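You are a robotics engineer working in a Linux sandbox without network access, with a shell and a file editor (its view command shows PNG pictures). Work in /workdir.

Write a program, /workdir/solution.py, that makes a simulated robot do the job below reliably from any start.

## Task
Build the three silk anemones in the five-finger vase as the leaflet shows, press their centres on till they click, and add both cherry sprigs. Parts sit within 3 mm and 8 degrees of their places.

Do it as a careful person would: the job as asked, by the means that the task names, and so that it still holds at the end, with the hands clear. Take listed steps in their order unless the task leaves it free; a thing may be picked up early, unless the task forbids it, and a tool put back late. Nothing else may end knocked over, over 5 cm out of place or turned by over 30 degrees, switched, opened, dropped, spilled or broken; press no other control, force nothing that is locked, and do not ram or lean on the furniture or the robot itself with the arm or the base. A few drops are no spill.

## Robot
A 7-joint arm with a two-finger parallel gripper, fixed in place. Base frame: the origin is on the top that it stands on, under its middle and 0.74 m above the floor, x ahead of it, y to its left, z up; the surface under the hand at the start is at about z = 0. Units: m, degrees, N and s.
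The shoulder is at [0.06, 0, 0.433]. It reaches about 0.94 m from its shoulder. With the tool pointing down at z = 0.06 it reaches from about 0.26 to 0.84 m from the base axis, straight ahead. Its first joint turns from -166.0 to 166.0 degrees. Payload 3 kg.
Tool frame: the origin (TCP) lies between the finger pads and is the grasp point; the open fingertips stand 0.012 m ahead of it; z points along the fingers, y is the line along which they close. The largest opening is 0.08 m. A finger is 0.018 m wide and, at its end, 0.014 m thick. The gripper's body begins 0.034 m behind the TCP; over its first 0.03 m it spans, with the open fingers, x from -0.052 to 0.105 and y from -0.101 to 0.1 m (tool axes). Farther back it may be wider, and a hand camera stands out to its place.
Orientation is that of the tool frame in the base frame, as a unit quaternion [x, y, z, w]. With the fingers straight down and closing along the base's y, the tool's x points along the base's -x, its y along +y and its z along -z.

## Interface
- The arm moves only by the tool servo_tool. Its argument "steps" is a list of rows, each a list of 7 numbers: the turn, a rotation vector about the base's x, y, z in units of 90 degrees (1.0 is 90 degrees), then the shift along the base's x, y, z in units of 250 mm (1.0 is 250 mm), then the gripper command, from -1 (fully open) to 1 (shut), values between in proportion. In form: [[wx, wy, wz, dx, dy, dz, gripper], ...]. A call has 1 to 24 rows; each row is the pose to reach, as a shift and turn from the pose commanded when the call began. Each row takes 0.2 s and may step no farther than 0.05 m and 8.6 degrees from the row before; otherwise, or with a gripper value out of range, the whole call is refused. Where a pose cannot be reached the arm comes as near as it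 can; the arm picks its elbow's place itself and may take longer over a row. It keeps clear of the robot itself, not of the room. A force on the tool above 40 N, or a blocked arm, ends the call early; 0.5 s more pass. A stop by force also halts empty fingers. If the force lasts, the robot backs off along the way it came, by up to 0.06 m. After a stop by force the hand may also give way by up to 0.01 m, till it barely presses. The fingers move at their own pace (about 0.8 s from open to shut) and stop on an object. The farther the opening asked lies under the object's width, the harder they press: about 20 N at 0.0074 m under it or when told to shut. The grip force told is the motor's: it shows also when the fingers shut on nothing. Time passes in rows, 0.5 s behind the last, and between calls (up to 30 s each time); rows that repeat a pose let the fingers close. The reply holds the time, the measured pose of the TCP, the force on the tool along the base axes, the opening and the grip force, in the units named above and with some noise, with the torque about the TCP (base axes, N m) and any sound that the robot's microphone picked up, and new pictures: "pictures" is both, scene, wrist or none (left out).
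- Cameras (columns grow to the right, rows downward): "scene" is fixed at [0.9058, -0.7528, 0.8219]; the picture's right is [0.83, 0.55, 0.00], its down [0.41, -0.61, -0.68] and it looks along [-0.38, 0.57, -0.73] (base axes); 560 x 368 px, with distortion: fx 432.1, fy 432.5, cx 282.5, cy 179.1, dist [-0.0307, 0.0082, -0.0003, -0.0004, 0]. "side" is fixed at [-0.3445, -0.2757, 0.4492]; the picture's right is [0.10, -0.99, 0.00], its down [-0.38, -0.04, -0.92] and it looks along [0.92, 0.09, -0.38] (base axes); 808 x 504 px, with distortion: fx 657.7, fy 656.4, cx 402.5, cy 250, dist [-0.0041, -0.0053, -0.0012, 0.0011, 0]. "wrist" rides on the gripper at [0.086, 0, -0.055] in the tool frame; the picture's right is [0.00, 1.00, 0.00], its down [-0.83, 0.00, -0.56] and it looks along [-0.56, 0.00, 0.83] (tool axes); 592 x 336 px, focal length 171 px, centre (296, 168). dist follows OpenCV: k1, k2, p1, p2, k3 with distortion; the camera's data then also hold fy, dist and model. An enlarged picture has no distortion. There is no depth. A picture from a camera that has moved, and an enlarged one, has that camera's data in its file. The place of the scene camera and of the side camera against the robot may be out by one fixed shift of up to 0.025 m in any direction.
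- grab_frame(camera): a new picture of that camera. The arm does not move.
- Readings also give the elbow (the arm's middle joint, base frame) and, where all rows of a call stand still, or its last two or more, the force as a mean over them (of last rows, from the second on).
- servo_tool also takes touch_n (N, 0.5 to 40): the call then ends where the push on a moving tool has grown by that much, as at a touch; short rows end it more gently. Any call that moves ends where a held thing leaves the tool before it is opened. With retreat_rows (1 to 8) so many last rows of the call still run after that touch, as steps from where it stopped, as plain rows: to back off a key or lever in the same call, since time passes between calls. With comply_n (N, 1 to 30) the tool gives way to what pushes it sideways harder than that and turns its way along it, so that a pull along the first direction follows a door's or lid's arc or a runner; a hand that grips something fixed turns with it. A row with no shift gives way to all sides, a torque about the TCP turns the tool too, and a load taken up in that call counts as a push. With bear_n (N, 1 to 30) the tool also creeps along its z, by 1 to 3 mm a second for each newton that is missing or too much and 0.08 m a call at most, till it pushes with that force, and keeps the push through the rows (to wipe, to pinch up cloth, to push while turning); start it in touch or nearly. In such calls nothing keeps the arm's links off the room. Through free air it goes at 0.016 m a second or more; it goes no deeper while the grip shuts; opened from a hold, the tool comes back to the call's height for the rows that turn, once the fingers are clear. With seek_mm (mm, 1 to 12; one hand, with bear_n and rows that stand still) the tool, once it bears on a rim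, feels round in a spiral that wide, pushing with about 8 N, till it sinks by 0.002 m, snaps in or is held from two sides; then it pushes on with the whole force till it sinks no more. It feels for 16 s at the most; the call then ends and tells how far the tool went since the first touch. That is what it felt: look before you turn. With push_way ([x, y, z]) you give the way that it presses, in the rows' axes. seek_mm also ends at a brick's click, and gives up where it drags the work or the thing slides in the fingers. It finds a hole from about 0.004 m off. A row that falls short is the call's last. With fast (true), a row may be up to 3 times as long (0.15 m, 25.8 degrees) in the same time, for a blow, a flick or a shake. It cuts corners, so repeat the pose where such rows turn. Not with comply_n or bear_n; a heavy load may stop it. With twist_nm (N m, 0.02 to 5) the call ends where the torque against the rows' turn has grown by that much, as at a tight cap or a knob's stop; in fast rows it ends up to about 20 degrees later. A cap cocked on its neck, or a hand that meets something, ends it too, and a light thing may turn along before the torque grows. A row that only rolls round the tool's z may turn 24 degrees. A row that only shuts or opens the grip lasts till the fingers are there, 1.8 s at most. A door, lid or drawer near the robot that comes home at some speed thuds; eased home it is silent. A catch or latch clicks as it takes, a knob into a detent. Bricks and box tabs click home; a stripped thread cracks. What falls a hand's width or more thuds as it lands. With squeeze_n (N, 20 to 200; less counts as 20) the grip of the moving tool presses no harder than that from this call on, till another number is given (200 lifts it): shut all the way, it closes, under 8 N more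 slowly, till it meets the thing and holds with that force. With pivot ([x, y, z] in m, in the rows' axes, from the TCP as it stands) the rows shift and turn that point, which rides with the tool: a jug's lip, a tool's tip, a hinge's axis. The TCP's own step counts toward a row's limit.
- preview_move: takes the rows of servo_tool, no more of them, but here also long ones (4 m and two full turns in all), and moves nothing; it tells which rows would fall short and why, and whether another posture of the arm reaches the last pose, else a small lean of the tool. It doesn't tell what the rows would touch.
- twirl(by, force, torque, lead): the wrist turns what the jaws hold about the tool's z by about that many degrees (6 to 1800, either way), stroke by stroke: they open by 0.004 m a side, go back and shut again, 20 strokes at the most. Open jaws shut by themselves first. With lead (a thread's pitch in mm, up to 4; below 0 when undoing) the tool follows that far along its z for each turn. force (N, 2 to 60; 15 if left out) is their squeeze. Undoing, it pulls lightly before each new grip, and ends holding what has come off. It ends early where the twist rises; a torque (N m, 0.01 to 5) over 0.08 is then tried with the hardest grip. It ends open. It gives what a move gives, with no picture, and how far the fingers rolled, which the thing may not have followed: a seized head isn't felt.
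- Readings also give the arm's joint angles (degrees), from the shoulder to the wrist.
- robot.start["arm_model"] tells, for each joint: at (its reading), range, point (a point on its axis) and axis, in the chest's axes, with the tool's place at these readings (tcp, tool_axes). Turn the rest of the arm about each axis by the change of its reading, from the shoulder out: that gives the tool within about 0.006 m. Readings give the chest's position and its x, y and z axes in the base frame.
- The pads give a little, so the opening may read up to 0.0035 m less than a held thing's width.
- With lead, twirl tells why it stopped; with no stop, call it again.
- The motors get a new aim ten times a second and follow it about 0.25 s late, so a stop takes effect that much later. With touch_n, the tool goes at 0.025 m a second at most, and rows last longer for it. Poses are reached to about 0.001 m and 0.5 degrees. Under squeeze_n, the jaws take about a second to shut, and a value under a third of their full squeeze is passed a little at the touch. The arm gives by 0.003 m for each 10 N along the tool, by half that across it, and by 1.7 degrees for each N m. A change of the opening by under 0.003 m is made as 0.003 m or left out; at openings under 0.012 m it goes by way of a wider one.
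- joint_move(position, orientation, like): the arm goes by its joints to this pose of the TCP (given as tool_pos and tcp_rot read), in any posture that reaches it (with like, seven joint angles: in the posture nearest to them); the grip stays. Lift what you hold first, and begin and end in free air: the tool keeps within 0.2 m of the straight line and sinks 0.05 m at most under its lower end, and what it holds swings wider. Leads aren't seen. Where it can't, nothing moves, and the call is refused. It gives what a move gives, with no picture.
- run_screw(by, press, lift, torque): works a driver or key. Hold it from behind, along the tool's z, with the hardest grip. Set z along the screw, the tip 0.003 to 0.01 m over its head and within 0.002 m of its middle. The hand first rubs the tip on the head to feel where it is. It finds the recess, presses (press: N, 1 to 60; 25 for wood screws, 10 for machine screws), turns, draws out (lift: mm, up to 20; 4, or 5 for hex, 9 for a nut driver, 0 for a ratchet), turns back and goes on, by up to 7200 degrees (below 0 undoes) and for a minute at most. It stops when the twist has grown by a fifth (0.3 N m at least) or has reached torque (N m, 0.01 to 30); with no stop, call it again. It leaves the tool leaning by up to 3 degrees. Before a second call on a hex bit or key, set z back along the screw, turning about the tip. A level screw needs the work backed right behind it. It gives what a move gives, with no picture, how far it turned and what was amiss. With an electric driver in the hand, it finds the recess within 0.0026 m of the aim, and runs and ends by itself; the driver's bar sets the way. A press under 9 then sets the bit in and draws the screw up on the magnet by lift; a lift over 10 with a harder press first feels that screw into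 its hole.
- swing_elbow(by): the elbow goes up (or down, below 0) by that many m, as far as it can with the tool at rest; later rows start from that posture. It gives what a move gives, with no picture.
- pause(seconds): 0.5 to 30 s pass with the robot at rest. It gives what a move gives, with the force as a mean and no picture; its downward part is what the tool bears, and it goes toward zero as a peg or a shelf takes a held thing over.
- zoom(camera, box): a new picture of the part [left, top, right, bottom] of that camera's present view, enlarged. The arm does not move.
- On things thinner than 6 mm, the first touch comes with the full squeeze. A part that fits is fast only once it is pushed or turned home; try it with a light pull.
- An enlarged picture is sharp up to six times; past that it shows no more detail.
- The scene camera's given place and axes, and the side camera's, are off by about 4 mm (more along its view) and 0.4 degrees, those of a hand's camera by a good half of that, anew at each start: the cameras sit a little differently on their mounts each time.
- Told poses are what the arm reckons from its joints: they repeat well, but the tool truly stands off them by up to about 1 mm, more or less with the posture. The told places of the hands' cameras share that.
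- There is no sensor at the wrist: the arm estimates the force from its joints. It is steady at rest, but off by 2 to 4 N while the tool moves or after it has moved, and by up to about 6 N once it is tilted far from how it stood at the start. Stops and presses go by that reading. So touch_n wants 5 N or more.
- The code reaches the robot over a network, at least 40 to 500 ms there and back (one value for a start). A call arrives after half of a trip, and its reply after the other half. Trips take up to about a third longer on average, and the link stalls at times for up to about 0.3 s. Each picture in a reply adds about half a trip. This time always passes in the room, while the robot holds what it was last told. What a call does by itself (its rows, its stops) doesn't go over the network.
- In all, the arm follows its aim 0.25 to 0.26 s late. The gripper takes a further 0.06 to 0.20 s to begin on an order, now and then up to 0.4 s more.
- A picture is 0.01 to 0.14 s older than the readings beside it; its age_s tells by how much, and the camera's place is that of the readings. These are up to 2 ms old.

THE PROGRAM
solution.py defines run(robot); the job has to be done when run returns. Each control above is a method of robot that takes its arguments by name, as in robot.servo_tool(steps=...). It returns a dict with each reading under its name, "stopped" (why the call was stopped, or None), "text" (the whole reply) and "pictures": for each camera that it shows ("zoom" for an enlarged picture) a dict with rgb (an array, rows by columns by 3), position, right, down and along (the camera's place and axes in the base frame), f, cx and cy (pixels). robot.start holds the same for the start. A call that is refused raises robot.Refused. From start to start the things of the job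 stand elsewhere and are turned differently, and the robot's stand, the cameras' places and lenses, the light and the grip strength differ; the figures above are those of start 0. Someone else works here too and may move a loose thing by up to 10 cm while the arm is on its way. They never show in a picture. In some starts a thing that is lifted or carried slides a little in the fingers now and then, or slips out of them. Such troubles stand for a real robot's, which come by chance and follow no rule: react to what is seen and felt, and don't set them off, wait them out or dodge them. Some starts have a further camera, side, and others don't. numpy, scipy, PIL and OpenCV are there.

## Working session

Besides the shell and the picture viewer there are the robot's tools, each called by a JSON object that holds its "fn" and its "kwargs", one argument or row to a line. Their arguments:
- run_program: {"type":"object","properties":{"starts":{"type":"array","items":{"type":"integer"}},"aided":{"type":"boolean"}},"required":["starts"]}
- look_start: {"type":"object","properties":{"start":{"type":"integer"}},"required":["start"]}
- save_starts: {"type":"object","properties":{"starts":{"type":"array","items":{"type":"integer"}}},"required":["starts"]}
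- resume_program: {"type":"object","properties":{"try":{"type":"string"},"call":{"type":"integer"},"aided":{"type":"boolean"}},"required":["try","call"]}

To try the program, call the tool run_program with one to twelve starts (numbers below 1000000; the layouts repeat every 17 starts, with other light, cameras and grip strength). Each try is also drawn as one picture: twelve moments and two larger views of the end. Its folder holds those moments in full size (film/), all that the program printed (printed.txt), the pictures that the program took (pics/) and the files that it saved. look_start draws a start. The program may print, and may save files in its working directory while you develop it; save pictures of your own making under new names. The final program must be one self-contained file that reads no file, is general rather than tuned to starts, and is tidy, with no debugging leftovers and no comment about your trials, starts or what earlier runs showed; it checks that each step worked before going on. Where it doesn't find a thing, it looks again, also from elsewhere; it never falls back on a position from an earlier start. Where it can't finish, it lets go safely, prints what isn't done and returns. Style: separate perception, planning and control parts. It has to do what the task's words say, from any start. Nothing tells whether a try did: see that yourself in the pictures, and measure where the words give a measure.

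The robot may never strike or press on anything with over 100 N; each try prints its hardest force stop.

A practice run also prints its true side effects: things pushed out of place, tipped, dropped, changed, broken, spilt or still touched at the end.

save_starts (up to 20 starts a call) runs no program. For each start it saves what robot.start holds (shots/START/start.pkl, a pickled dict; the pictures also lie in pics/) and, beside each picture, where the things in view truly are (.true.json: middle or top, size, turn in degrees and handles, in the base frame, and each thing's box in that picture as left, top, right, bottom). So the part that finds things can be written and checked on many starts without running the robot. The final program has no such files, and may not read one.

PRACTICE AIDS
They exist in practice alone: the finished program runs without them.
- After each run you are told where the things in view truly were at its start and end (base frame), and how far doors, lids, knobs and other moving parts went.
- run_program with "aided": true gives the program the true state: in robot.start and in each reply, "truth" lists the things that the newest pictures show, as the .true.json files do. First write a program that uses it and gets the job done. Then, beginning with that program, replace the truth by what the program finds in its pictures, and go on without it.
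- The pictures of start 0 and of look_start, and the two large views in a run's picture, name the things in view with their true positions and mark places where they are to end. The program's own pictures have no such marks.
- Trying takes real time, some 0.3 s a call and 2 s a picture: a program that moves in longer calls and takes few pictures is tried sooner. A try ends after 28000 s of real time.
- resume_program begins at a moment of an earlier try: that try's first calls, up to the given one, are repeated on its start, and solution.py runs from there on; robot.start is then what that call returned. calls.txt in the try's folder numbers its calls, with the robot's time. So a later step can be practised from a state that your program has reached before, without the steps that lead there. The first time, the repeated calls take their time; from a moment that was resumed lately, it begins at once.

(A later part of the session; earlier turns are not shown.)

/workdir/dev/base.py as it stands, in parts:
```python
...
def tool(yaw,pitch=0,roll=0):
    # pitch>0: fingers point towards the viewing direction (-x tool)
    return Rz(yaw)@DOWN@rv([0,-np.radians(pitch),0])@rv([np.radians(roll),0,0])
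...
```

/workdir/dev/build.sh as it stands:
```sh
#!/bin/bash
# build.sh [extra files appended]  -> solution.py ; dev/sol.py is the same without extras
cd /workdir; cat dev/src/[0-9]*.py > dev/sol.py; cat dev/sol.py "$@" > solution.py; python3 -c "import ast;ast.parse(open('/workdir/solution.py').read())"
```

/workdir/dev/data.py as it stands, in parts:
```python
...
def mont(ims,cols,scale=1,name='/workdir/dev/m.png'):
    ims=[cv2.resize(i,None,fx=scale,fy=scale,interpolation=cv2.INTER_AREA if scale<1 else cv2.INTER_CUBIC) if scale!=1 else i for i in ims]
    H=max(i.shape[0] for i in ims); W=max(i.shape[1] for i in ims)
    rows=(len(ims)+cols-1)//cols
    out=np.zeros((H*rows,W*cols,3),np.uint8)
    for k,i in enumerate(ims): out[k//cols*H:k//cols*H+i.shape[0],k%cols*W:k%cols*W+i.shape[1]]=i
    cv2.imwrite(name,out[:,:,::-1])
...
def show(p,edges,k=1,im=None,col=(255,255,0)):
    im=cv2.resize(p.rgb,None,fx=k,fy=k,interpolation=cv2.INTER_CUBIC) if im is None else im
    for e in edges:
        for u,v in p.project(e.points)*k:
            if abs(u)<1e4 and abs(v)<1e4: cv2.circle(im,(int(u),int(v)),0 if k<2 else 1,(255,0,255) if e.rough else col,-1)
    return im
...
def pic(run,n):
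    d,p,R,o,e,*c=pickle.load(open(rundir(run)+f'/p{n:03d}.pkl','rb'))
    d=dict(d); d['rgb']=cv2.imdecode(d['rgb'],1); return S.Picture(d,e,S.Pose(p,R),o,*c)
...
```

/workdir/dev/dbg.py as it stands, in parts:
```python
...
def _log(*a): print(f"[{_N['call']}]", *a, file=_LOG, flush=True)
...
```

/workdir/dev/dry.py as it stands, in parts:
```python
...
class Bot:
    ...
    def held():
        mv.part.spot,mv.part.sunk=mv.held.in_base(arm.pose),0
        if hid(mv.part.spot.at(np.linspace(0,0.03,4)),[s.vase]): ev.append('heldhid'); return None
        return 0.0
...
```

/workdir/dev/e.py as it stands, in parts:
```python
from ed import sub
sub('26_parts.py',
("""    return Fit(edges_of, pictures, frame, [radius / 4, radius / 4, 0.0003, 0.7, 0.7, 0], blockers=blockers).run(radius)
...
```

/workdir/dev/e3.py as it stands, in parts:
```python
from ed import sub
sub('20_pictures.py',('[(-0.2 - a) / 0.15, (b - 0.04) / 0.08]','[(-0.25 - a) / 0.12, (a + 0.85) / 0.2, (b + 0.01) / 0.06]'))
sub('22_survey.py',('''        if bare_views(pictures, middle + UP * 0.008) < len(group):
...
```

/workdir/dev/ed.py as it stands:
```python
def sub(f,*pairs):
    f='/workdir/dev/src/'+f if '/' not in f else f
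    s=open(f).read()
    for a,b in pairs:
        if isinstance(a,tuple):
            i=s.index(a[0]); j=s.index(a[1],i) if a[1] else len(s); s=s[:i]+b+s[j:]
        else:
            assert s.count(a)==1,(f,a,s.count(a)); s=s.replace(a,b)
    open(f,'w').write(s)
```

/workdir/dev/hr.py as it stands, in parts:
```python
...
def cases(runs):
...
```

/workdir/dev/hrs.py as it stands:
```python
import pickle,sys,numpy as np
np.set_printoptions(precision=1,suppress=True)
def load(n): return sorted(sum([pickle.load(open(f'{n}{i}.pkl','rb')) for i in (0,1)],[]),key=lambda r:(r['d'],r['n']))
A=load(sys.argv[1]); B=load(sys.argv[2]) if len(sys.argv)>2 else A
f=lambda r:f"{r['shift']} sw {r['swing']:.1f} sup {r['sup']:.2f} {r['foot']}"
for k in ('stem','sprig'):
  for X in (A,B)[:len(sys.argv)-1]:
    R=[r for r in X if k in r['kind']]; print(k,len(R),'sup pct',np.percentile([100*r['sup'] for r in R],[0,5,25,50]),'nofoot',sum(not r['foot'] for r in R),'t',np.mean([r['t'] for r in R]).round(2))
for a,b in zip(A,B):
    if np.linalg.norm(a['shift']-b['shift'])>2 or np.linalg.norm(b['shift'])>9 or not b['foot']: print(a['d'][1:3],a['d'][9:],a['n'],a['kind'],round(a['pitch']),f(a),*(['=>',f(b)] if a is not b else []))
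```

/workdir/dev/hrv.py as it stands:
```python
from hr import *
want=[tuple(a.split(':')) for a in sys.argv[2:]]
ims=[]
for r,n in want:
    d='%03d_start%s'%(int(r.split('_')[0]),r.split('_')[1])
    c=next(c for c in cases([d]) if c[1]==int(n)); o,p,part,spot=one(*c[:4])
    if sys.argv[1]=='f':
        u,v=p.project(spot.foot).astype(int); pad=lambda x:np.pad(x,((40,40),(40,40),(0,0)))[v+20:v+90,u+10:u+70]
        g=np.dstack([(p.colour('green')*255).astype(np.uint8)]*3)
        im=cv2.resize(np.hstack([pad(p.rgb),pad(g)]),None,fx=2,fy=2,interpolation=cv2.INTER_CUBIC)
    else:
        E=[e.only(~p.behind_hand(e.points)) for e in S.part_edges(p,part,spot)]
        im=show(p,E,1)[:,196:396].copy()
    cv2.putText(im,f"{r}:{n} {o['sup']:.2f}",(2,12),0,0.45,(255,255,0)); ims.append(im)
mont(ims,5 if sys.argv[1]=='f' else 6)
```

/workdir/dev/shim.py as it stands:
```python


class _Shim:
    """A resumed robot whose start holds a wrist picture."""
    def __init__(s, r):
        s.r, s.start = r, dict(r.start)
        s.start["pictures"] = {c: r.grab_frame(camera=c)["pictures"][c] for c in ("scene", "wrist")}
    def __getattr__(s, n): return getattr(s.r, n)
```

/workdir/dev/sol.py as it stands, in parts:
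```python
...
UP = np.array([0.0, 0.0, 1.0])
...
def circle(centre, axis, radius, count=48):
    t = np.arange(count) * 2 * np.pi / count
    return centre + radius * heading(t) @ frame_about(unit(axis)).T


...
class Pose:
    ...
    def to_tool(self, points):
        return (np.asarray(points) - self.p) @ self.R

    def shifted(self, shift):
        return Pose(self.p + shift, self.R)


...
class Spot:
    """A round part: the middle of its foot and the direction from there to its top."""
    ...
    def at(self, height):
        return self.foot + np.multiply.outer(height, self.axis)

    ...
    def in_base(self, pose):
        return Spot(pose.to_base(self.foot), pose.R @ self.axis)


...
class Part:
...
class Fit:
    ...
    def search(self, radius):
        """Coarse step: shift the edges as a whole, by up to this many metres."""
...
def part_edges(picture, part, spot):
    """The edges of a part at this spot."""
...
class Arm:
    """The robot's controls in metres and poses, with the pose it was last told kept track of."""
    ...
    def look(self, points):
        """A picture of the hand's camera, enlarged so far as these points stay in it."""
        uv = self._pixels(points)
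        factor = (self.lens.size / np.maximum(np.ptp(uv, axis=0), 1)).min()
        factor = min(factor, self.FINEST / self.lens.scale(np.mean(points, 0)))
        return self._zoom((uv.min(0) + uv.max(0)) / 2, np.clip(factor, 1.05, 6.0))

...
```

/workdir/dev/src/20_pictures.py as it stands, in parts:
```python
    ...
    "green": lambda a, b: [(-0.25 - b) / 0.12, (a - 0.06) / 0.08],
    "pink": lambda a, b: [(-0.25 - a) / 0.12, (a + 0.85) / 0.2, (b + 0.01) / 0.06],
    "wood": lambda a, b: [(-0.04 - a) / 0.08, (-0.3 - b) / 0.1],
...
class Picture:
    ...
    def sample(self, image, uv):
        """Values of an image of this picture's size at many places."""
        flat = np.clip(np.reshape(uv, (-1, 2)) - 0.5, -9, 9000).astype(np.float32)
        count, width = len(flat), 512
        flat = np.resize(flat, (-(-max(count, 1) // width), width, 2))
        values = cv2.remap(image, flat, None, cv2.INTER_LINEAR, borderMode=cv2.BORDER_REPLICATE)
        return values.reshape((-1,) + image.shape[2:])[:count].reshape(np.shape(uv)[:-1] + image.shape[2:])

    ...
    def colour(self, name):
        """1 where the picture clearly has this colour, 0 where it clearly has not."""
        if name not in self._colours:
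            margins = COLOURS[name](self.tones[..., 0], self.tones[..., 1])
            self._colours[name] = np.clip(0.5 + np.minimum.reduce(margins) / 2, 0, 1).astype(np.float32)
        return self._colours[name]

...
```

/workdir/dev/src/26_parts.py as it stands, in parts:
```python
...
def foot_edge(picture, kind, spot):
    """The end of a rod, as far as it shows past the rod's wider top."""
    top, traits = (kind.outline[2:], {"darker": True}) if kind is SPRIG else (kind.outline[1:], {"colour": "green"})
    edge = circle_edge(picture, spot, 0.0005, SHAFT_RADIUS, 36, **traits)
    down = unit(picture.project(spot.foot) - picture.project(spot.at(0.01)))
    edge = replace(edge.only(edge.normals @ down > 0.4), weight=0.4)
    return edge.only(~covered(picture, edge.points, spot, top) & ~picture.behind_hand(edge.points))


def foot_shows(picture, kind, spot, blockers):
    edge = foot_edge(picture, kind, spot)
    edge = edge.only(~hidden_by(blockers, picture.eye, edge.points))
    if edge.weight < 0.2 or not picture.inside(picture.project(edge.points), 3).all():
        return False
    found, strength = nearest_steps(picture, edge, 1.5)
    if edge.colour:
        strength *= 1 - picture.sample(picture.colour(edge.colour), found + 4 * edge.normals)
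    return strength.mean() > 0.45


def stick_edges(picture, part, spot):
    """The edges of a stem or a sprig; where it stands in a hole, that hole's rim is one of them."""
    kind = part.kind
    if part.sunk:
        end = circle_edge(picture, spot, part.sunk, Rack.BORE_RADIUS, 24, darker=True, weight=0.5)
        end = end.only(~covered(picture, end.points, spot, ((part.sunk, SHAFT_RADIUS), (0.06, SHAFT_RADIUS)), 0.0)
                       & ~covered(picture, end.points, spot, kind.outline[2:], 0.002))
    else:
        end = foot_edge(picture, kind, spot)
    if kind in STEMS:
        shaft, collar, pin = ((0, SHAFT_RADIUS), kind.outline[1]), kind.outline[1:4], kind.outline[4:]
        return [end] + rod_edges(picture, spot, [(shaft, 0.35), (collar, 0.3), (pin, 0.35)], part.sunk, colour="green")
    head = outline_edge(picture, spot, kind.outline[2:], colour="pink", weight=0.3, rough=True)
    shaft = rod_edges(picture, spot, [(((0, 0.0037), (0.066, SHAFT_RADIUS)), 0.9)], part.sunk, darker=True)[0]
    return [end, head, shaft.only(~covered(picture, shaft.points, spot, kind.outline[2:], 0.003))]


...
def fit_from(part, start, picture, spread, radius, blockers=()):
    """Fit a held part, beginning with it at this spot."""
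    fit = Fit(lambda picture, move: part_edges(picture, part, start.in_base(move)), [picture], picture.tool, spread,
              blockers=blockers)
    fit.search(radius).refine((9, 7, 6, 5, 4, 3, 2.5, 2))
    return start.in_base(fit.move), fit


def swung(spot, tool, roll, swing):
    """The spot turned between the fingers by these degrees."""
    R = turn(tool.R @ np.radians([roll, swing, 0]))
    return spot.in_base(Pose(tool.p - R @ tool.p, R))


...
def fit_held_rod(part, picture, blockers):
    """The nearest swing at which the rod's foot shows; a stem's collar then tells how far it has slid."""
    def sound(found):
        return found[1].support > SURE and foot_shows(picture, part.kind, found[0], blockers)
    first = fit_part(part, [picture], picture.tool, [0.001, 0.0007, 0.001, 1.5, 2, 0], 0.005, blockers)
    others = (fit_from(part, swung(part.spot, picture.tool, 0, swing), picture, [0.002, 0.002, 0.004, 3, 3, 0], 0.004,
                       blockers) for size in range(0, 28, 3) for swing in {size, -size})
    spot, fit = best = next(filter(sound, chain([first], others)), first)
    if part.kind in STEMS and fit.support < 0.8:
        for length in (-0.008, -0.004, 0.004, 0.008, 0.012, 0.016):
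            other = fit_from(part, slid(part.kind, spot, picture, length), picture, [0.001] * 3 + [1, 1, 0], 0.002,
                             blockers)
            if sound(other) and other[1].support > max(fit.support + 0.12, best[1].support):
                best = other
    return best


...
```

View /workdir/dev/m.png

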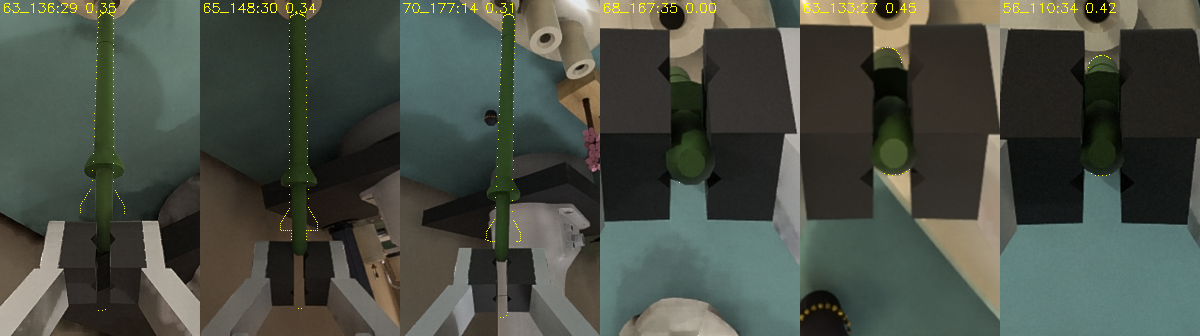

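View /workdir/dev/m2.png

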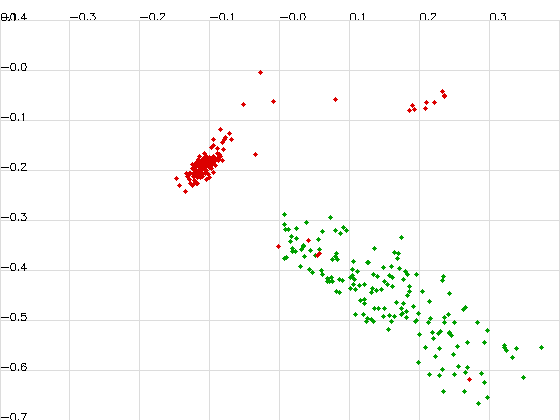

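```bash
cd /workdir/dev; export OMP_NUM_THREADS=1 OPENBLAS_NUM_THREADS=1; python3 - <<'E'
from ed import sub
sub('20_pictures.py',('''    "pink": lambda''','''    "olive": lambda a, b: [(-0.22 - b) / 0.08, (a + 0.05) / 0.05],    # green, also where the vase's light tints it
    "pink": lambda'''))
sub('26_parts.py',
('(kind.outline[1:], {"colour": "green"})','(kind.outline[1:], {"colour": "olive"})'),
('[(shaft, 0.35), (collar, 0.3), (pin, 0.35)], part.sunk, colour="green")','[(shaft, 0.35), (collar, 0.3), (pin, 0.35)], part.sunk, colour="olive")'),
('''        strength *= 1 - picture.sample(picture.colour(edge.colour), found + 4 * edge.normals)''','''        strength *= 1 - picture.sample(picture.colour("green"), found + 4 * edge.normals)'''),
('''    others = (fit_from(part, swung(part.spot, picture.tool, 0, swing), picture, [0.002, 0.002, 0.004, 3, 3, 0], 0.004,
                       blockers) for size in range(0, 28, 3) for swing in {size, -size})
''','''    others = (fit_from(part, swung(part.spot, picture.tool, 0, swing), picture, [0.002, 0.002, 0.004, 3, 3, 0], 0.004,
                       blockers) for size in range(0, 28, 3) for swing in {size, -size})
    others = (other for other in others if other[1].support > first[1].support + 0.1)
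'''))
E
./build.sh dev/dbg.py; (timeout 550 python3 hr.py new 0 2 56 59 63 65 68 70 & timeout 550 python3 hr.py new 1 2 56 59 63 65 68 70; wait); python3 hrs.py old new
```

```text
stem 223 sup pct [ 0.  43.3 64.1 83.3] nofoot 31 t 0.55
stem 223 sup pct [28.6 68.1 81.3 86.7] nofoot 13 t 0.29
sprig 145 sup pct [34.7 67.3 85.1 92.5] nofoot 2 t 0.08
sprig 145 sup pct [34.7 67.3 85.1 92.5] nofoot 2 t 0.08
56 110 34 short stem -48 [0.7 0.2 0.9] sw 0.2 sup 0.42 False => [1.4 0.6 1.7] sw 0.8 sup 0.29 False
56 116 176 sprig -20 [-13.8   5.3  -6.7] sw -7.9 sup 0.62 True => [-13.8   5.3  -6.7] sw -7.9 sup 0.62 True
56 116 184 sprig 87 [ 0.2  0.1 -1.9] sw 0.9 sup 0.35 False => [ 0.2  0.1 -1.9] sw 0.9 sup 0.35 False
56 116 203 sprig 85 [-0.1 -1.6  1.3] sw -0.6 sup 0.50 False => [-0.1 -1.6  1.3] sw -0.6 sup 0.50 False
56 118 31 short stem -44 [-24.4   0.7 -25.5] sw -19.0 sup 0.89 True => [3.6 0.8 4. ] sw 1.6 sup 0.69 False
59 123 28 short stem -44 [-1.9  0.7 -2.2] sw -1.6 sup 0.61 True => [0.2 0.  0.1] sw -0.0 sup 0.81 True
59 127 27 short stem -40 [0.6 1.2 0.6] sw 0.2 sup 0.44 False => [0.7 1.3 0.7] sw 0.3 sup 0.60 False
63 133 136 sprig 20 [-55.2  -0.4   5.5] sw -28.1 sup 0.53 True => [-55.2  -0.4   5.5] sw -28.1 sup 0.53 True
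63 135 28 short stem -48 [-10.4   0.6  -0. ] sw -3.4 sup 0.96 True => [-9.6 -0.3  7.1] sw -0.8 sup 0.92 True
63 136 29 short stem 20 [ 6.  1. -2.] sw 3.2 sup 0.35 False => [ 5.8  1.  -1.9] sw 3.1 sup 0.32 False
63 138 34 short stem -41 [0.5 0.8 0. ] sw 0.5 sup 0.56 True => [ 3.3  0.9 -2.5] sw 0.2 sup 0.91 True
63 140 28 short stem -44 [-2.  -0.4 -2.5] sw -1.7 sup 0.54 True => [-0.1 -0.1 -0. ] sw -0.2 sup 0.83 True
63 141 34 short stem -48 [-2.9  0.3  2.7] sw -0.0 sup 0.68 True => [0.2 0.3 0.2] sw 0.1 sup 0.69 True
65 148 21 short stem 50 [ 4.1  0.8 -5.9] sw 4.3 sup 0.76 True => [-0.3  0.9  0.4] sw -0.0 sup 0.79 False
65 148 30 short stem 40 [ 5.2  0.2 -4.7] sw 3.4 sup 0.34 False => [ 3.6  0.2 -3.2] sw 2.4 sup 0.29 False
65 152 28 short stem -48 [-3.3 -1.4 -4. ] sw -2.6 sup 0.84 True => [-0.1 -1.  -0.3] sw -0.1 sup 0.73 True
68 165 21 short stem 50 [ 2.6 -0.7 -3.9] sw 3.3 sup 0.74 True => [ 0.9 -0.3 -1. ] sw 1.1 sup 0.81 False
68 167 27 short stem -48 [-1.7  3.5 -2.8] sw -1.3 sup 0.76 True => [0.4 0.3 0.4] sw 0.5 sup 0.83 False
68 167 35 short stem -48 [-1.8  3.1 -2.1] sw -1.4 sup 0.00 False => [0.2 0.5 0.3] sw 0.2 sup 0.91 False
70 169 28 short stem -44 [-0.6 -0.7 -0.6] sw -0.4 sup 0.51 True => [ 1.2 -0.8  1.2] sw 0.9 sup 0.68 True
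70 172 20 long stem -20 [-45.7   6.  -25.3] sw -21.4 sup 0.42 True => [ 4.8 -0.3  1.7] sw 2.0 sup 0.76 True
70 172 21 long stem -20 [ 0.4 -1.   0.1] sw 0.2 sup 0.51 False => [ 4.8 -1.1  1.7] sw 2.0 sup 0.77 True
70 172 22 long stem -20 [-45.4   5.6 -26.8] sw -21.0 sup 0.48 True => [ 4.5 -0.9  1.5] sw 1.9 sup 0.75 True
70 172 23 long stem -20 [ 0.2 -1.8  0. ] sw 0.1 sup 0.38 False => [ 0.  -1.9 -0. ] sw 0.0 sup 0.38 False
70 172 71 short stem -30 [2.6 0.8 1.5] sw 1.5 sup 0.34 False => [6.1 0.6 3.3] sw 3.4 sup 0.86 True
70 172 72 short stem -30 [2.1 0.4 1.2] sw 1.2 sup 0.43 False => [2.2 0.4 1.3] sw 1.2 sup 0.53 False
70 172 103 short stem -30 [1.1 0.  0.5] sw 0.7 sup 0.37 False => [3.8 0.3 2.3] sw 2.2 sup 0.86 True
70 174 21 short stem -30 [0.8 0.2 0.2] sw 0.4 sup 0.46 False => [1.4 0.5 0.7] sw 0.8 sup 0.51 False
70 177 14 long stem 30 [ 4.6  3.9 -2.9] sw 2.1 sup 0.31 False => [ 3.7  3.9 -2.3] sw 1.7 sup 0.34 False
```

```bash
cd /workdir/dev; export OMP_NUM_THREADS=1 OPENBLAS_NUM_THREADS=1; python3 hrv.py w 56_118:31 56_110:34 65_148:21 68_165:21 68_167:27 68_167:35 59_127:27 70_172:72 70_174:21 65_152:28 63_135:28 70_172:71
```

```text
(no output)
```

View /workdir/dev/m.png

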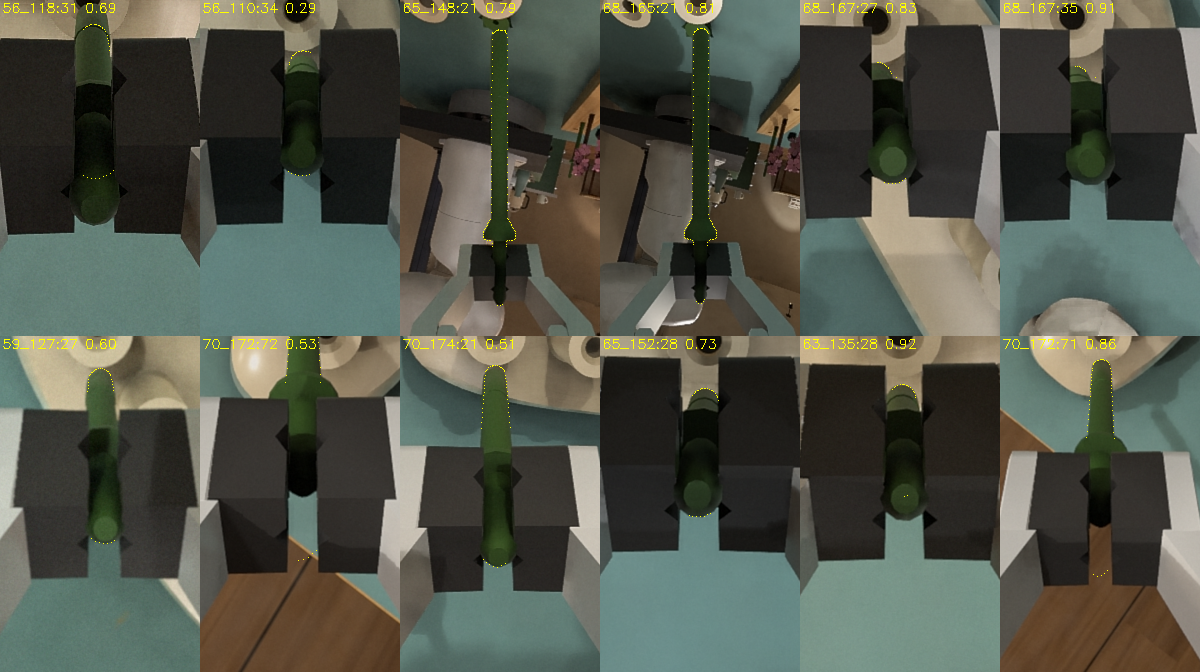

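```bash
cd /workdir/dev; export OMP_NUM_THREADS=1 OPENBLAS_NUM_THREADS=1; cat > hr2.py <<'E'
from hr import *
ims=[]
for d,n in (('070_start172',20),('070_start172',67)):
    c=next(c for c in cases([d]) if c[1]==n); p=pic(d,n); kind,held=c[2:4]
    print('eye',p.tool.to_tool(p.eye)*1e3,p.opening)
    for s,sw in ((0,0),(0.006,0),(0.012,0),(0.012,-2),(0.016,-3),(0.012,2)):
        spot=S.swung(S.Spot(held.at(-s),held.axis).in_base(p.tool),p.tool,0,sw); part=S.Part(kind,'green',spot)
        im=show(p,S.part_edges(p,part,spot),1)[:,196:396].copy(); cv2.putText(im,f"{s} {sw}",(2,12),0,0.45,(255,255,0)); ims.append(im)
mont(ims,6)
E
python3 hr2.py; python3 - <<'E'
import glob,re
for d in sorted(glob.glob('/workdir/runs/0[67][0-9]_start1*')):
    if not re.search(r'/(063|065|068|070)_',d): continue
    L=[l for l in open(d+'/log.txt')]; out=[]
    for i,l in enumerate(L):
        m=re.search(r'pick -> w (\S+) held',l)
        if m and float(m[1])<6:
            nx=next((x for x in L[i:] if 'measure_held' in x or 'slid' in x or 'not seen' in x),'')
            k=re.search(r'(?:->|slid) (\S+) w',nx); out.append(f"{m[1]}/{k[1] if k else '?'}")
    print(d[-3:],*out,end=' | ')
E
```

```text
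eye [ 87.7   0.6 -52.5] 0.004
eye [ 87.9   0.3 -53.3] 0.004
133 4.9/1.1 4.6/1.7 4.7/0.8 | 134 4.7/2.1 4.7/5.3 4.7/6.9 | 135 4.8/2.4 4.8/0.7 4.8/0.5 | 136 4.7/2.3 4.7/4.2 4.0/? | 137 4.6/1.9 4.6/3.3 4.6/1.8 | 138 4.8/1.0 4.6/1.7 4.6/1.1 | 139 4.6/3.7 4.6/3.9 4.6/4.4 | 140 4.8/2.2 4.8/1.2 4.6/4.1 | 141 4.8/1.4 4.8/1.8 4.5/4.0 | 142 4.6/3.0 4.6/3.6 4.6/7.1 | 144 4.6/3.0 4.6/5.7 4.6/0.7 | 145 5.1/3.3 4.7/3.5 4.7/5.1 | 146 4.8/2.8 5.0/5.2 5.0/5.6 | 147 4.8/2.2 4.6/5.4 4.8/5.5 | 148 4.8/2.2 4.4/9.2 4.0/7.7 | 149 4.8/1.0 4.8/2.8 4.8/1.5 | 150 5.0/1.2 4.7/1.1 4.7/1.0 | 151 4.8/2.4 4.4/5.3 4.4/6.6 | 152 4.9/1.1 4.9/0.4 4.9/6.7 | 153 4.8/2.3 4.8/4.3 5.1/3.9 | 154 4.9/2.3 5.0/0.4 5.0/3.4 | 155 4.8/1.4 4.6/1.1 4.6/0.7 | 156 5.0/2.3 4.7/4.5 5.0/4.3 | 157 4.8/1.4 4.8/1.6 4.8/0.1 | 158 4.8/1.7 4.8/2.0 4.4/3.5 | 159 4.8/5.3 4.7/5.6 4.6/6.8 | 160 4.6/2.8 4.6/6.6 4.6/6.3 | 161 4.4/1.1 4.4/0.6 4.4/1.5 | 162 4.7/2.8 4.6/0.7 4.6/7.3 | 163 4.6/4.0 4.9/5.1 4.9/5.1 | 164 4.9/3.3 4.9/5.0 4.9/5.3 | 165 5.1/2.3 4.8/6.6 4.8/5.2 | 166 4.7/1.8 4.7/1.9 4.7/1.7 | 167 4.8/0.6 4.4/? 4.4/3.1 | 168 4.7/2.1 4.7/5.7 4.7/6.3 | 169 5.0/0.4 5.0/1.2 4.3/1.4 | 170 4.8/2.0 4.4/3.5 4.8/4.0 | 171 4.8/1.6 4.8/2.3 4.9/2.7 | 172 4.0/6.1 4.0/4.7 4.0/5.4 | 173 4.7/2.9 4.7/4.9 4.7/4.7 | 174 4.8/1.6 4.8/1.1 4.8/0.5 | 175 4.8/2.1 5.1/1.2 4.6/4.3 | 176 4.7/2.3 4.7/4.3 4.7/4.4 | 177 4.1/8.1 4.8/0.9 4.8/5.6 | 178 4.6/3.4 4.3/5.5 4.6/2.2 | 179 4.8/3.4 4.6/2.3 4.6/5.8 | 180 4.6/3.6 4.9/4.3 4.6/5.3 | 
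```

View /workdir/dev/m.png

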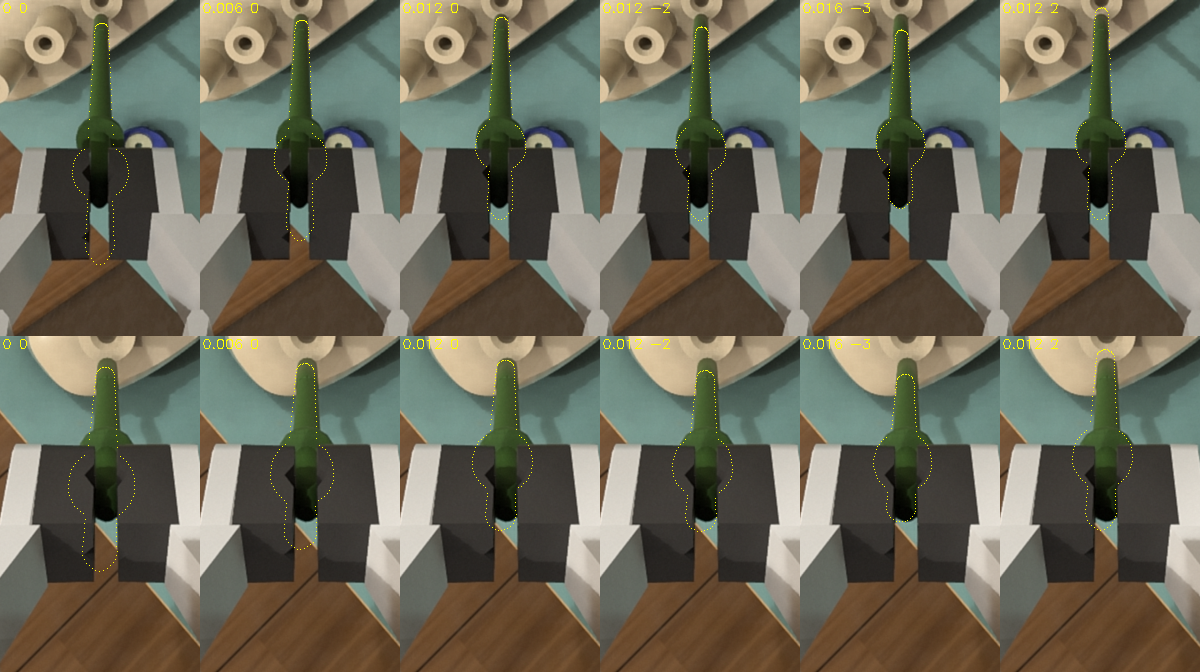

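```bash
cd /workdir/dev; ls ../runs/070_start172/state*; cat > exp_w.py <<'E'

_r2 = Arm._read
def _r3(self, r):
    _r2(self, r); _log('      w %.1f' % (self.opening * 1e3), 'z %.1f' % (self.pose.p[2] * 1e3), 'F', self.force, 'g', r.get('gripper_force'), [ (t['name'][:5], t['middle']) for t in (r.get('truth') or []) if 'stem' in t['name']][:3])
Arm._read = _r3
_l0 = Arm.line
def _l1(self, target, step=0.02, rest=1, **o):
    if step == 0.01 and self.asked == 0.0:
        a = self.aim
        self.look(circle(a.p, UP, 0.05, 8))
        for s in (0.1, 0.2, 0.3, 0.45, 0.7):
            _l0(self, a.shifted((target.p - a.p) * s), step, rest); self.look(circle(self.pose.p, UP, 0.05, 8))
    return _l0(self, target, step, rest, **o)
Arm.line = _l1
E
python3 mkres.py 070_start172 63 1 dev/exp_w.py
```

```text
../runs/070_start172/state0063.pkl
../runs/070_start172/state0187.pkl
../runs/070_start172/state0357.pkl
../runs/070_start172/state0391.pkl
../runs/070_start172/state0430.pkl
../runs/070_start172/state0463.pkl
../runs/070_start172/state0497.pkl
../runs/070_start172/state0540.pkl
../runs/070_start172/state0570.pkl
```

{"fn": "resume_program", "kwargs": {
  "try": "070_start172",
  "call": 63,
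  "aided": true
}}

```text
start 172: the program ran to its end; ended at 110 s after 2 calls; force stops 0; side effects: none; picture: runs/071_start172/film.png
truly, at the start (base frame, m): five-finger vase middle [0.394, -0.279, 0.04], turned -91.0 degrees; short flower stem middle [0.103, -0.203, 0.065], turned -3.0 degrees; calyx middle [0.229, -0.283, 0.005], turned 49.0 degrees; large petal ring middle [0.532, -0.12, 0.009], turned -122.0 degrees; small petal ring middle [0.597, -0.25, 0.008], turned 172.0 degrees; long flower stem middle [0.235, -0.21, 0.083], turned -3.0 degrees; calyx middle [0.13, -0.344, 0.005], turned -156.0 degrees; large petal ring middle [0.726, -0.169, 0.009], turned -130.0 degrees; small petal ring middle [0.732, -0.269, 0.008], turned -138.0 degrees; short flower stem middle [0.147, -0.205, 0.065], turned -3.0 degrees; calyx middle [0.185, -0.002, 0.005], turned 78.0 degrees; large petal ring middle [0.407, -0.093, 0.009], turned 93.0 degrees; small petal ring middle [0.515, -0.341, 0.008], turned 140.0 degrees; cherry blossom sprig middle [0.279, -0.212, 0.063], turned -3.0 degrees; cherry blossom sprig middle [0.191, -0.208, 0.063], turned -3.0 degrees; flower centre middle [0.49, -0.239, 0.01], turned -149.0 degrees
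truly, at the end (base frame, m): five-finger vase middle [0.394, -0.279, 0.04], turned -91.0 degrees; short flower stem middle [0.103, -0.203, 0.065], turned -3.0 degrees; calyx middle [0.229, -0.283, 0.005], turned 49.0 degrees; large petal ring middle [0.532, -0.12, 0.009], turned -122.0 degrees; small petal ring middle [0.597, -0.25, 0.008], turned 172.0 degrees; long flower stem middle [0.235, -0.21, 0.083], turned -3.0 degrees; calyx middle [0.13, -0.344, 0.005], turned -156.0 degrees; large petal ring middle [0.726, -0.169, 0.009], turned -130.0 degrees; small petal ring middle [0.732, -0.269, 0.008], turned -138.0 degrees; short flower stem middle [0.147, -0.205, 0.065], turned -3.0 degrees; calyx middle [0.676, -0.063, 0.005], turned -125.0 degrees; large petal ring middle [0.407, -0.093, 0.009], turned 93.0 degrees; small petal ring middle [0.515, -0.341, 0.008], turned 140.0 degrees; cherry blossom sprig middle [0.279, -0.212, 0.063], turned -3.0 degrees; cherry blossom sprig middle [0.191, -0.208, 0.063], turned -3.0 degrees; flower centre middle [0.49, -0.239, 0.01], turned -149.0 degrees
EXC                              ~^^^^^^^^^^
KeyError: 'middle'
```

```bash
cd /workdir/dev; cat truth.py | head -20; python3 - <<'E'
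import json,glob
f=glob.glob('/workdir/shots/2/pics/*scene*.true.json')[0]; print(str(json.load(open(f)))[:700])
E
sed -i "s/(t\['name'\]\[:5\], t\['middle'\]) for t in (r.get('truth') or \[\]) if 'stem' in t\['name'\]/t for t in (r.get('truth') or []) if 'long' in str(t)/" exp_w.py; python3 mkres.py 070_start172 63 1 dev/exp_w.py
```

```text
import json,glob,pickle,sys
def truth(i):
    T={}
    for f in glob.glob(f'/workdir/shots/{i}/pics/*.true.json'):
        for t in json.load(open(f))['things']:
            T[(t['name'],tuple(t.get('centre',t.get('top',[0]))))]=t
    return list(T.values())
if __name__=='__main__':
  for i in range(17):
    s=pickle.load(open(f'/workdir/shots/{i}/start.pkl','rb'))
    print('==',i,s['tool_pos'],s['tcp_rot'],s['chest position'],s['joint angles'], 'wf',s['pictures']['wrist']['f'], s['pictures']['wrist']['rgb'].shape)
    T=sorted(truth(i),key=lambda t:t['name'])
    print('  ','; '.join(f"{t['name'][:11]} {t['centre'][0]:.2f},{t['centre'][1]:.2f}"+(f",z{t['centre'][2]} yaw{t['yaw']}" if 'vase' in t['name'] or 'long' in t['name'] else '') for t in T))
{'time_s': 0.0, 'things': [{'name': 'five-finger vase', 'centre': [0.394, -0.279, 0.04], 'size': [0.22, 0.076, 0.08], 'yaw': -91.0, 'tilt': 0, 'foot_top_z': [0.0, 0.08], 'box': [184, 145, 268, 228]}, {'name': 'short flower stem', 'centre': [0.103, -0.203, 0.065], 'size': [0.014, 0.014, 0.118], 'yaw': -3.0, 'tilt': 0, 'foot_top_z': [0.006, 0.124], 'box': [156, 73, 168, 105]}, {'name': 'calyx', 'centre': [0.229, -0.283, 0.005], 'size': [0.028, 0.028, 0.01], 'yaw': 49.0, 'tilt': 0, 'foot_top_z': [0.0, 0.01], 'box': [169, 148, 184, 160]}, {'name': 'large petal ring', 'centre': [0.532, -0.12, 0.009], 'size': [0.061, 0.058, 0.018], 'yaw': -122.0, 'tilt': 0, 'foot_top_z': [0.0, 0.018], 'box':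 [311,
```

{"fn": "resume_program", "kwargs": {
  "try": "070_start172",
  "call": 63,
  "aided": true
}}

```text
start 172: the program ran to its end; ended at 162 s after 41 calls; force stops 0; side effects: none; picture: runs/072_start172/film.png
truly, at the start (base frame, m): five-finger vase middle [0.394, -0.279, 0.04], turned -91.0 degrees; short flower stem middle [0.103, -0.203, 0.065], turned -3.0 degrees; calyx middle [0.229, -0.283, 0.005], turned 49.0 degrees; large petal ring middle [0.532, -0.12, 0.009], turned -122.0 degrees; small petal ring middle [0.597, -0.25, 0.008], turned 172.0 degrees; long flower stem middle [0.235, -0.21, 0.083], turned -3.0 degrees; calyx middle [0.13, -0.344, 0.005], turned -156.0 degrees; large petal ring middle [0.726, -0.169, 0.009], turned -130.0 degrees; small petal ring middle [0.732, -0.269, 0.008], turned -138.0 degrees; short flower stem middle [0.147, -0.205, 0.065], turned -3.0 degrees; calyx middle [0.185, -0.002, 0.005], turned 78.0 degrees; large petal ring middle [0.407, -0.093, 0.009], turned 93.0 degrees; small petal ring middle [0.515, -0.341, 0.008], turned 140.0 degrees; cherry blossom sprig middle [0.279, -0.212, 0.063], turned -3.0 degrees; cherry blossom sprig middle [0.191, -0.208, 0.063], turned -3.0 degrees; flower centre middle [0.49, -0.239, 0.01], turned -149.0 degrees
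truly, at the end (base frame, m): five-finger vase middle [0.394, -0.279, 0.04], turned -91.0 degrees; short flower stem middle [0.103, -0.203, 0.065], turned -3.0 degrees; calyx middle [0.229, -0.283, 0.005], turned 49.0 degrees; large petal ring middle [0.532, -0.12, 0.009], turned -122.0 degrees; small petal ring middle [0.597, -0.25, 0.008], turned 172.0 degrees; long flower stem middle [0.394, -0.279, 0.126], turned 18.0 degrees; calyx middle [0.13, -0.344, 0.005], turned -156.0 degrees; large petal ring middle [0.726, -0.169, 0.009], turned -130.0 degrees; small petal ring middle [0.732, -0.269, 0.008], turned -138.0 degrees; short flower stem middle [0.147, -0.205, 0.065], turned -3.0 degrees; calyx middle [0.676, -0.063, 0.005], turned -125.0 degrees; large petal ring middle [0.407, -0.093, 0.009], turned 93.0 degrees; small petal ring middle [0.515, -0.341, 0.008], turned 140.0 degrees; cherry blossom sprig middle [0.279, -0.212, 0.063], turned -3.0 degrees; cherry blossom sprig middle [0.191, -0.208, 0.063], turned -3.0 degrees; flower centre middle [0.49, -0.239, 0.01], turned -149.0 degrees
Done: three anemones and two sprigs stand in the vase.
```

```bash
cd /workdir; grep -v "fit_from" runs/072_start172/log.txt | cut -c1-200 | sed -n 8,45p
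```

```text
[67]       w 23.9 z 176.7 F [-0.3  1.7 -0.2] g 0.0 [{'name': 'long flower stem', 'centre': [0.235, -0.21, 0.083], 'size': [0.014, 0.014, 0.154], 'yaw': -3.0, 'tilt': 0, 'foot_top_z': [0.006, 0.16]}]
[68]       w 23.9 z 149.8 F [-0.2  1.2  2.5] g 0.1 [{'name': 'long flower stem', 'centre': [0.235, -0.21, 0.083], 'size': [0.014, 0.014, 0.154], 'yaw': -3.0, 'tilt': 0, 'foot_top_z': [0.006, 0.16]}]
[69]   fit fit_part<fit_at [2] sup 0.87 vis 1.33 [ 0.05 -0.3  -0.08] [-0.14 -0.1   0.  ]
[70]       w 23.9 z 149.8 F [-1.5 -0.7  2. ] g 0.0 [{'name': 'long flower stem', 'centre': [0.235, -0.21, 0.083], 'size': [0.014, 0.014, 0.154], 'yaw': -3.0, 'tilt': 0, 'foot_top_z': [0.006, 0.16]}]
[71]       w 4.7 z 149.9 F [-1.5 -0.6  2. ] g 45.0 [{'name': 'long flower stem', 'centre': [0.235, -0.21, 0.083], 'size': [0.014, 0.014, 0.154], 'yaw': -3.0, 'tilt': 0, 'foot_top_z': [0.006, 0.16]}]
[73]       w 4.7 z 154.1 F [-2.6  0.7  1.2] g 44.4 [{'name': 'long flower stem', 'centre': [0.235, -0.21, 0.087], 'size': [0.014, 0.014, 0.154], 'yaw': -3.0, 'tilt': 0, 'foot_top_z': [0.01, 0.164]}]
[75]       w 4.7 z 158.7 F [-0.5  1.1 -1.1] g 44.9 [{'name': 'long flower stem', 'centre': [0.234, -0.21, 0.092], 'size': [0.014, 0.014, 0.154], 'yaw': -3.0, 'tilt': 0, 'foot_top_z': [0.015, 0.169]}]
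[77]       w 4.7 z 163.0 F [-2.6  1.3 -3.7] g 45.1 [{'name': 'long flower stem', 'centre': [0.235, -0.21, 0.096], 'size': [0.014, 0.014, 0.154], 'yaw': -3.0, 'tilt': 0, 'foot_top_z': [0.019, 0.173]}]
[79]       w 4.7 z 170.3 F [-2.1  0.8 -1. ] g 44.8 [{'name': 'long flower stem', 'centre': [0.234, -0.21, 0.103], 'size': [0.014, 0.014, 0.154], 'yaw': -3.0, 'tilt': 0, 'foot_top_z': [0.026, 0.18]}]
[81]       w 4.7 z 181.3 F [-2.2  1.4 -3.4] g 44.4 [{'name': 'long flower stem', 'centre': [0.235, -0.21, 0.115], 'size': [0.014, 0.014, 0.154], 'yaw': -3.0, 'tilt': 0, 'foot_top_z': [0.038, 0.192]}]
[83]       w 4.7 z 195.0 F [-1.5 -0.8 -3.7] g 44.8 [{'name': 'long flower stem', 'centre': [0.235, -0.21, 0.128], 'size': [0.014, 0.014, 0.154], 'yaw': -3.0, 'tilt': 0, 'foot_top_z': [0.051, 0.205]}]
[83] pick -> w 4.7 held [-49.02  -0.33 135.44] [ 0.34  0.   -0.94]
[84]       w 4.7 z 207.3 F [-3.6  1.6 -1.5] g 44.6 [{'name': 'long flower stem', 'centre': [0.258, -0.238, 0.141], 'size': [0.014, 0.014, 0.154], 'yaw': 0.0, 'tilt': 0, 'foot_top_z': [0.064, 0.218]}]
[85]       w 4.7 z 220.3 F [-2.6  1.8 -0.2] g 44.9 [{'name': 'long flower stem', 'centre': [0.279, -0.266, 0.154], 'size': [0.014, 0.014, 0.154], 'yaw': 2.0, 'tilt': 1, 'foot_top_z': [0.076, 0.231]}]
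[86]       w 4.7 z 234.4 F [-3.   1.8 -2.1] g 45.0 [{'name': 'long flower stem', 'centre': [0.299, -0.292, 0.168], 'size': [0.014, 0.014, 0.154], 'yaw': 5.0, 'tilt': 1, 'foot_top_z': [0.09, 0.245]}]
[87]       w 4.7 z 249.7 F [-1.5  1.9 -0.9] g 45.1 [{'name': 'long flower stem', 'centre': [0.319, -0.318, 0.183], 'size': [0.014, 0.014, 0.154], 'yaw': 8.0, 'tilt': 1, 'foot_top_z': [0.106, 0.26]}]
[88]       w 4.7 z 246.5 F [-1.6  1.   0.3] g 45.2 [{'name': 'long flower stem', 'centre': [0.348, -0.309, 0.18], 'size': [0.014, 0.014, 0.154], 'yaw': 11.0, 'tilt': 0, 'foot_top_z': [0.103, 0.257]}]
[89]       w 4.7 z 243.2 F [-3.7  1.2 -0.4] g 44.7 [{'name': 'long flower stem', 'centre': [0.376, -0.298, 0.177], 'size': [0.014, 0.014, 0.154], 'yaw': 15.0, 'tilt': 0, 'foot_top_z': [0.1, 0.254]}]
[90]       w 4.7 z 239.1 F [-1.8  2.   0. ] g 45.3 [{'name': 'long flower stem', 'centre': [0.404, -0.284, 0.172], 'size': [0.014, 0.014, 0.154], 'yaw': 18.0, 'tilt': 0, 'foot_top_z': [0.095, 0.25]}]
[91]   fit fit_part<fit_held_rod [9] sup 0.76 vis 0.80 [ 0.01 -0.26 -0.06] [-0.37  0.59  0.  ]
[91] measure_held -> 1.9 w 4.7 held [-47.62   0.29 135.87] [ 0.33 -0.   -0.94]
[92]   fit fit_mouth<measure_entry [10] sup 0.86 vis 1.00 [0.19 0.09 0.02] [0. 0. 0.]
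[93]       w 4.7 z 239.1 F [-0.1 -0.9  1.1] g 45.1 [{'name': 'long flower stem', 'centre': [0.395, -0.279, 0.172], 'size': [0.014, 0.014, 0.154], 'yaw': 18.0, 'tilt': 0, 'foot_top_z': [0.095, 0.249]}]
[94]       w 4.7 z 224.4 F [-2.8  1.2  1.3] g 45.4 [{'name': 'long flower stem', 'centre': [0.395, -0.279, 0.158], 'size': [0.014, 0.014, 0.154], 'yaw': 18.0, 'tilt': 0, 'foot_top_z': [0.081, 0.235]}]
[95]       w 4.7 z 224.4 F [-2.8  1.2  1.3] g 45.0 [{'name': 'long flower stem', 'centre': [0.395, -0.279, 0.158], 'size': [0.014, 0.014, 0.154], 'yaw': 18.0, 'tilt': 0, 'foot_top_z': [0.081, 0.235]}]
[97]       w 4.7 z 193.3 F [-1.2  1.1  1.6] g 44.9 [{'name': 'long flower stem', 'centre': [0.394, -0.279, 0.127], 'size': [0.014, 0.014, 0.154], 'yaw': 18.0, 'tilt': 0, 'foot_top_z': [0.05, 0.204]}]
[99]       w 24.5 z 193.3 F [-0.8  0.2  1.2] g 0.1 [{'name': 'long flower stem', 'centre': [0.394, -0.279, 0.126], 'size': [0.014, 0.014, 0.154], 'yaw': 18.0, 'tilt': 0, 'foot_top_z': [0.049, 0.203]}]
[100]       w 24.5 z 237.8 F [ 0.2  0.8 -0.9] g 0.0 [{'name': 'long flower stem', 'centre': [0.394, -0.279, 0.126], 'size': [0.014, 0.014, 0.154], 'yaw': 18.0, 'tilt': 0, 'foot_top_z': [0.049, 0.203]}
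[101]   fit fit_part<sits_home [13] sup 0.77 vis 1.35 [ 0.12 -0.03 -1.61] [ 0.04 -0.07  0.  ]
[102]       w 24.5 z 368.5 F [-1.1  1.4 -1.4] g 0.0 [{'name': 'long flower stem', 'centre': [0.394, -0.279, 0.126], 'size': [0.014, 0.014, 0.154], 'yaw': 18.0, 'tilt': 0, 'foot_top_z': [0.049, 0.203]}
```

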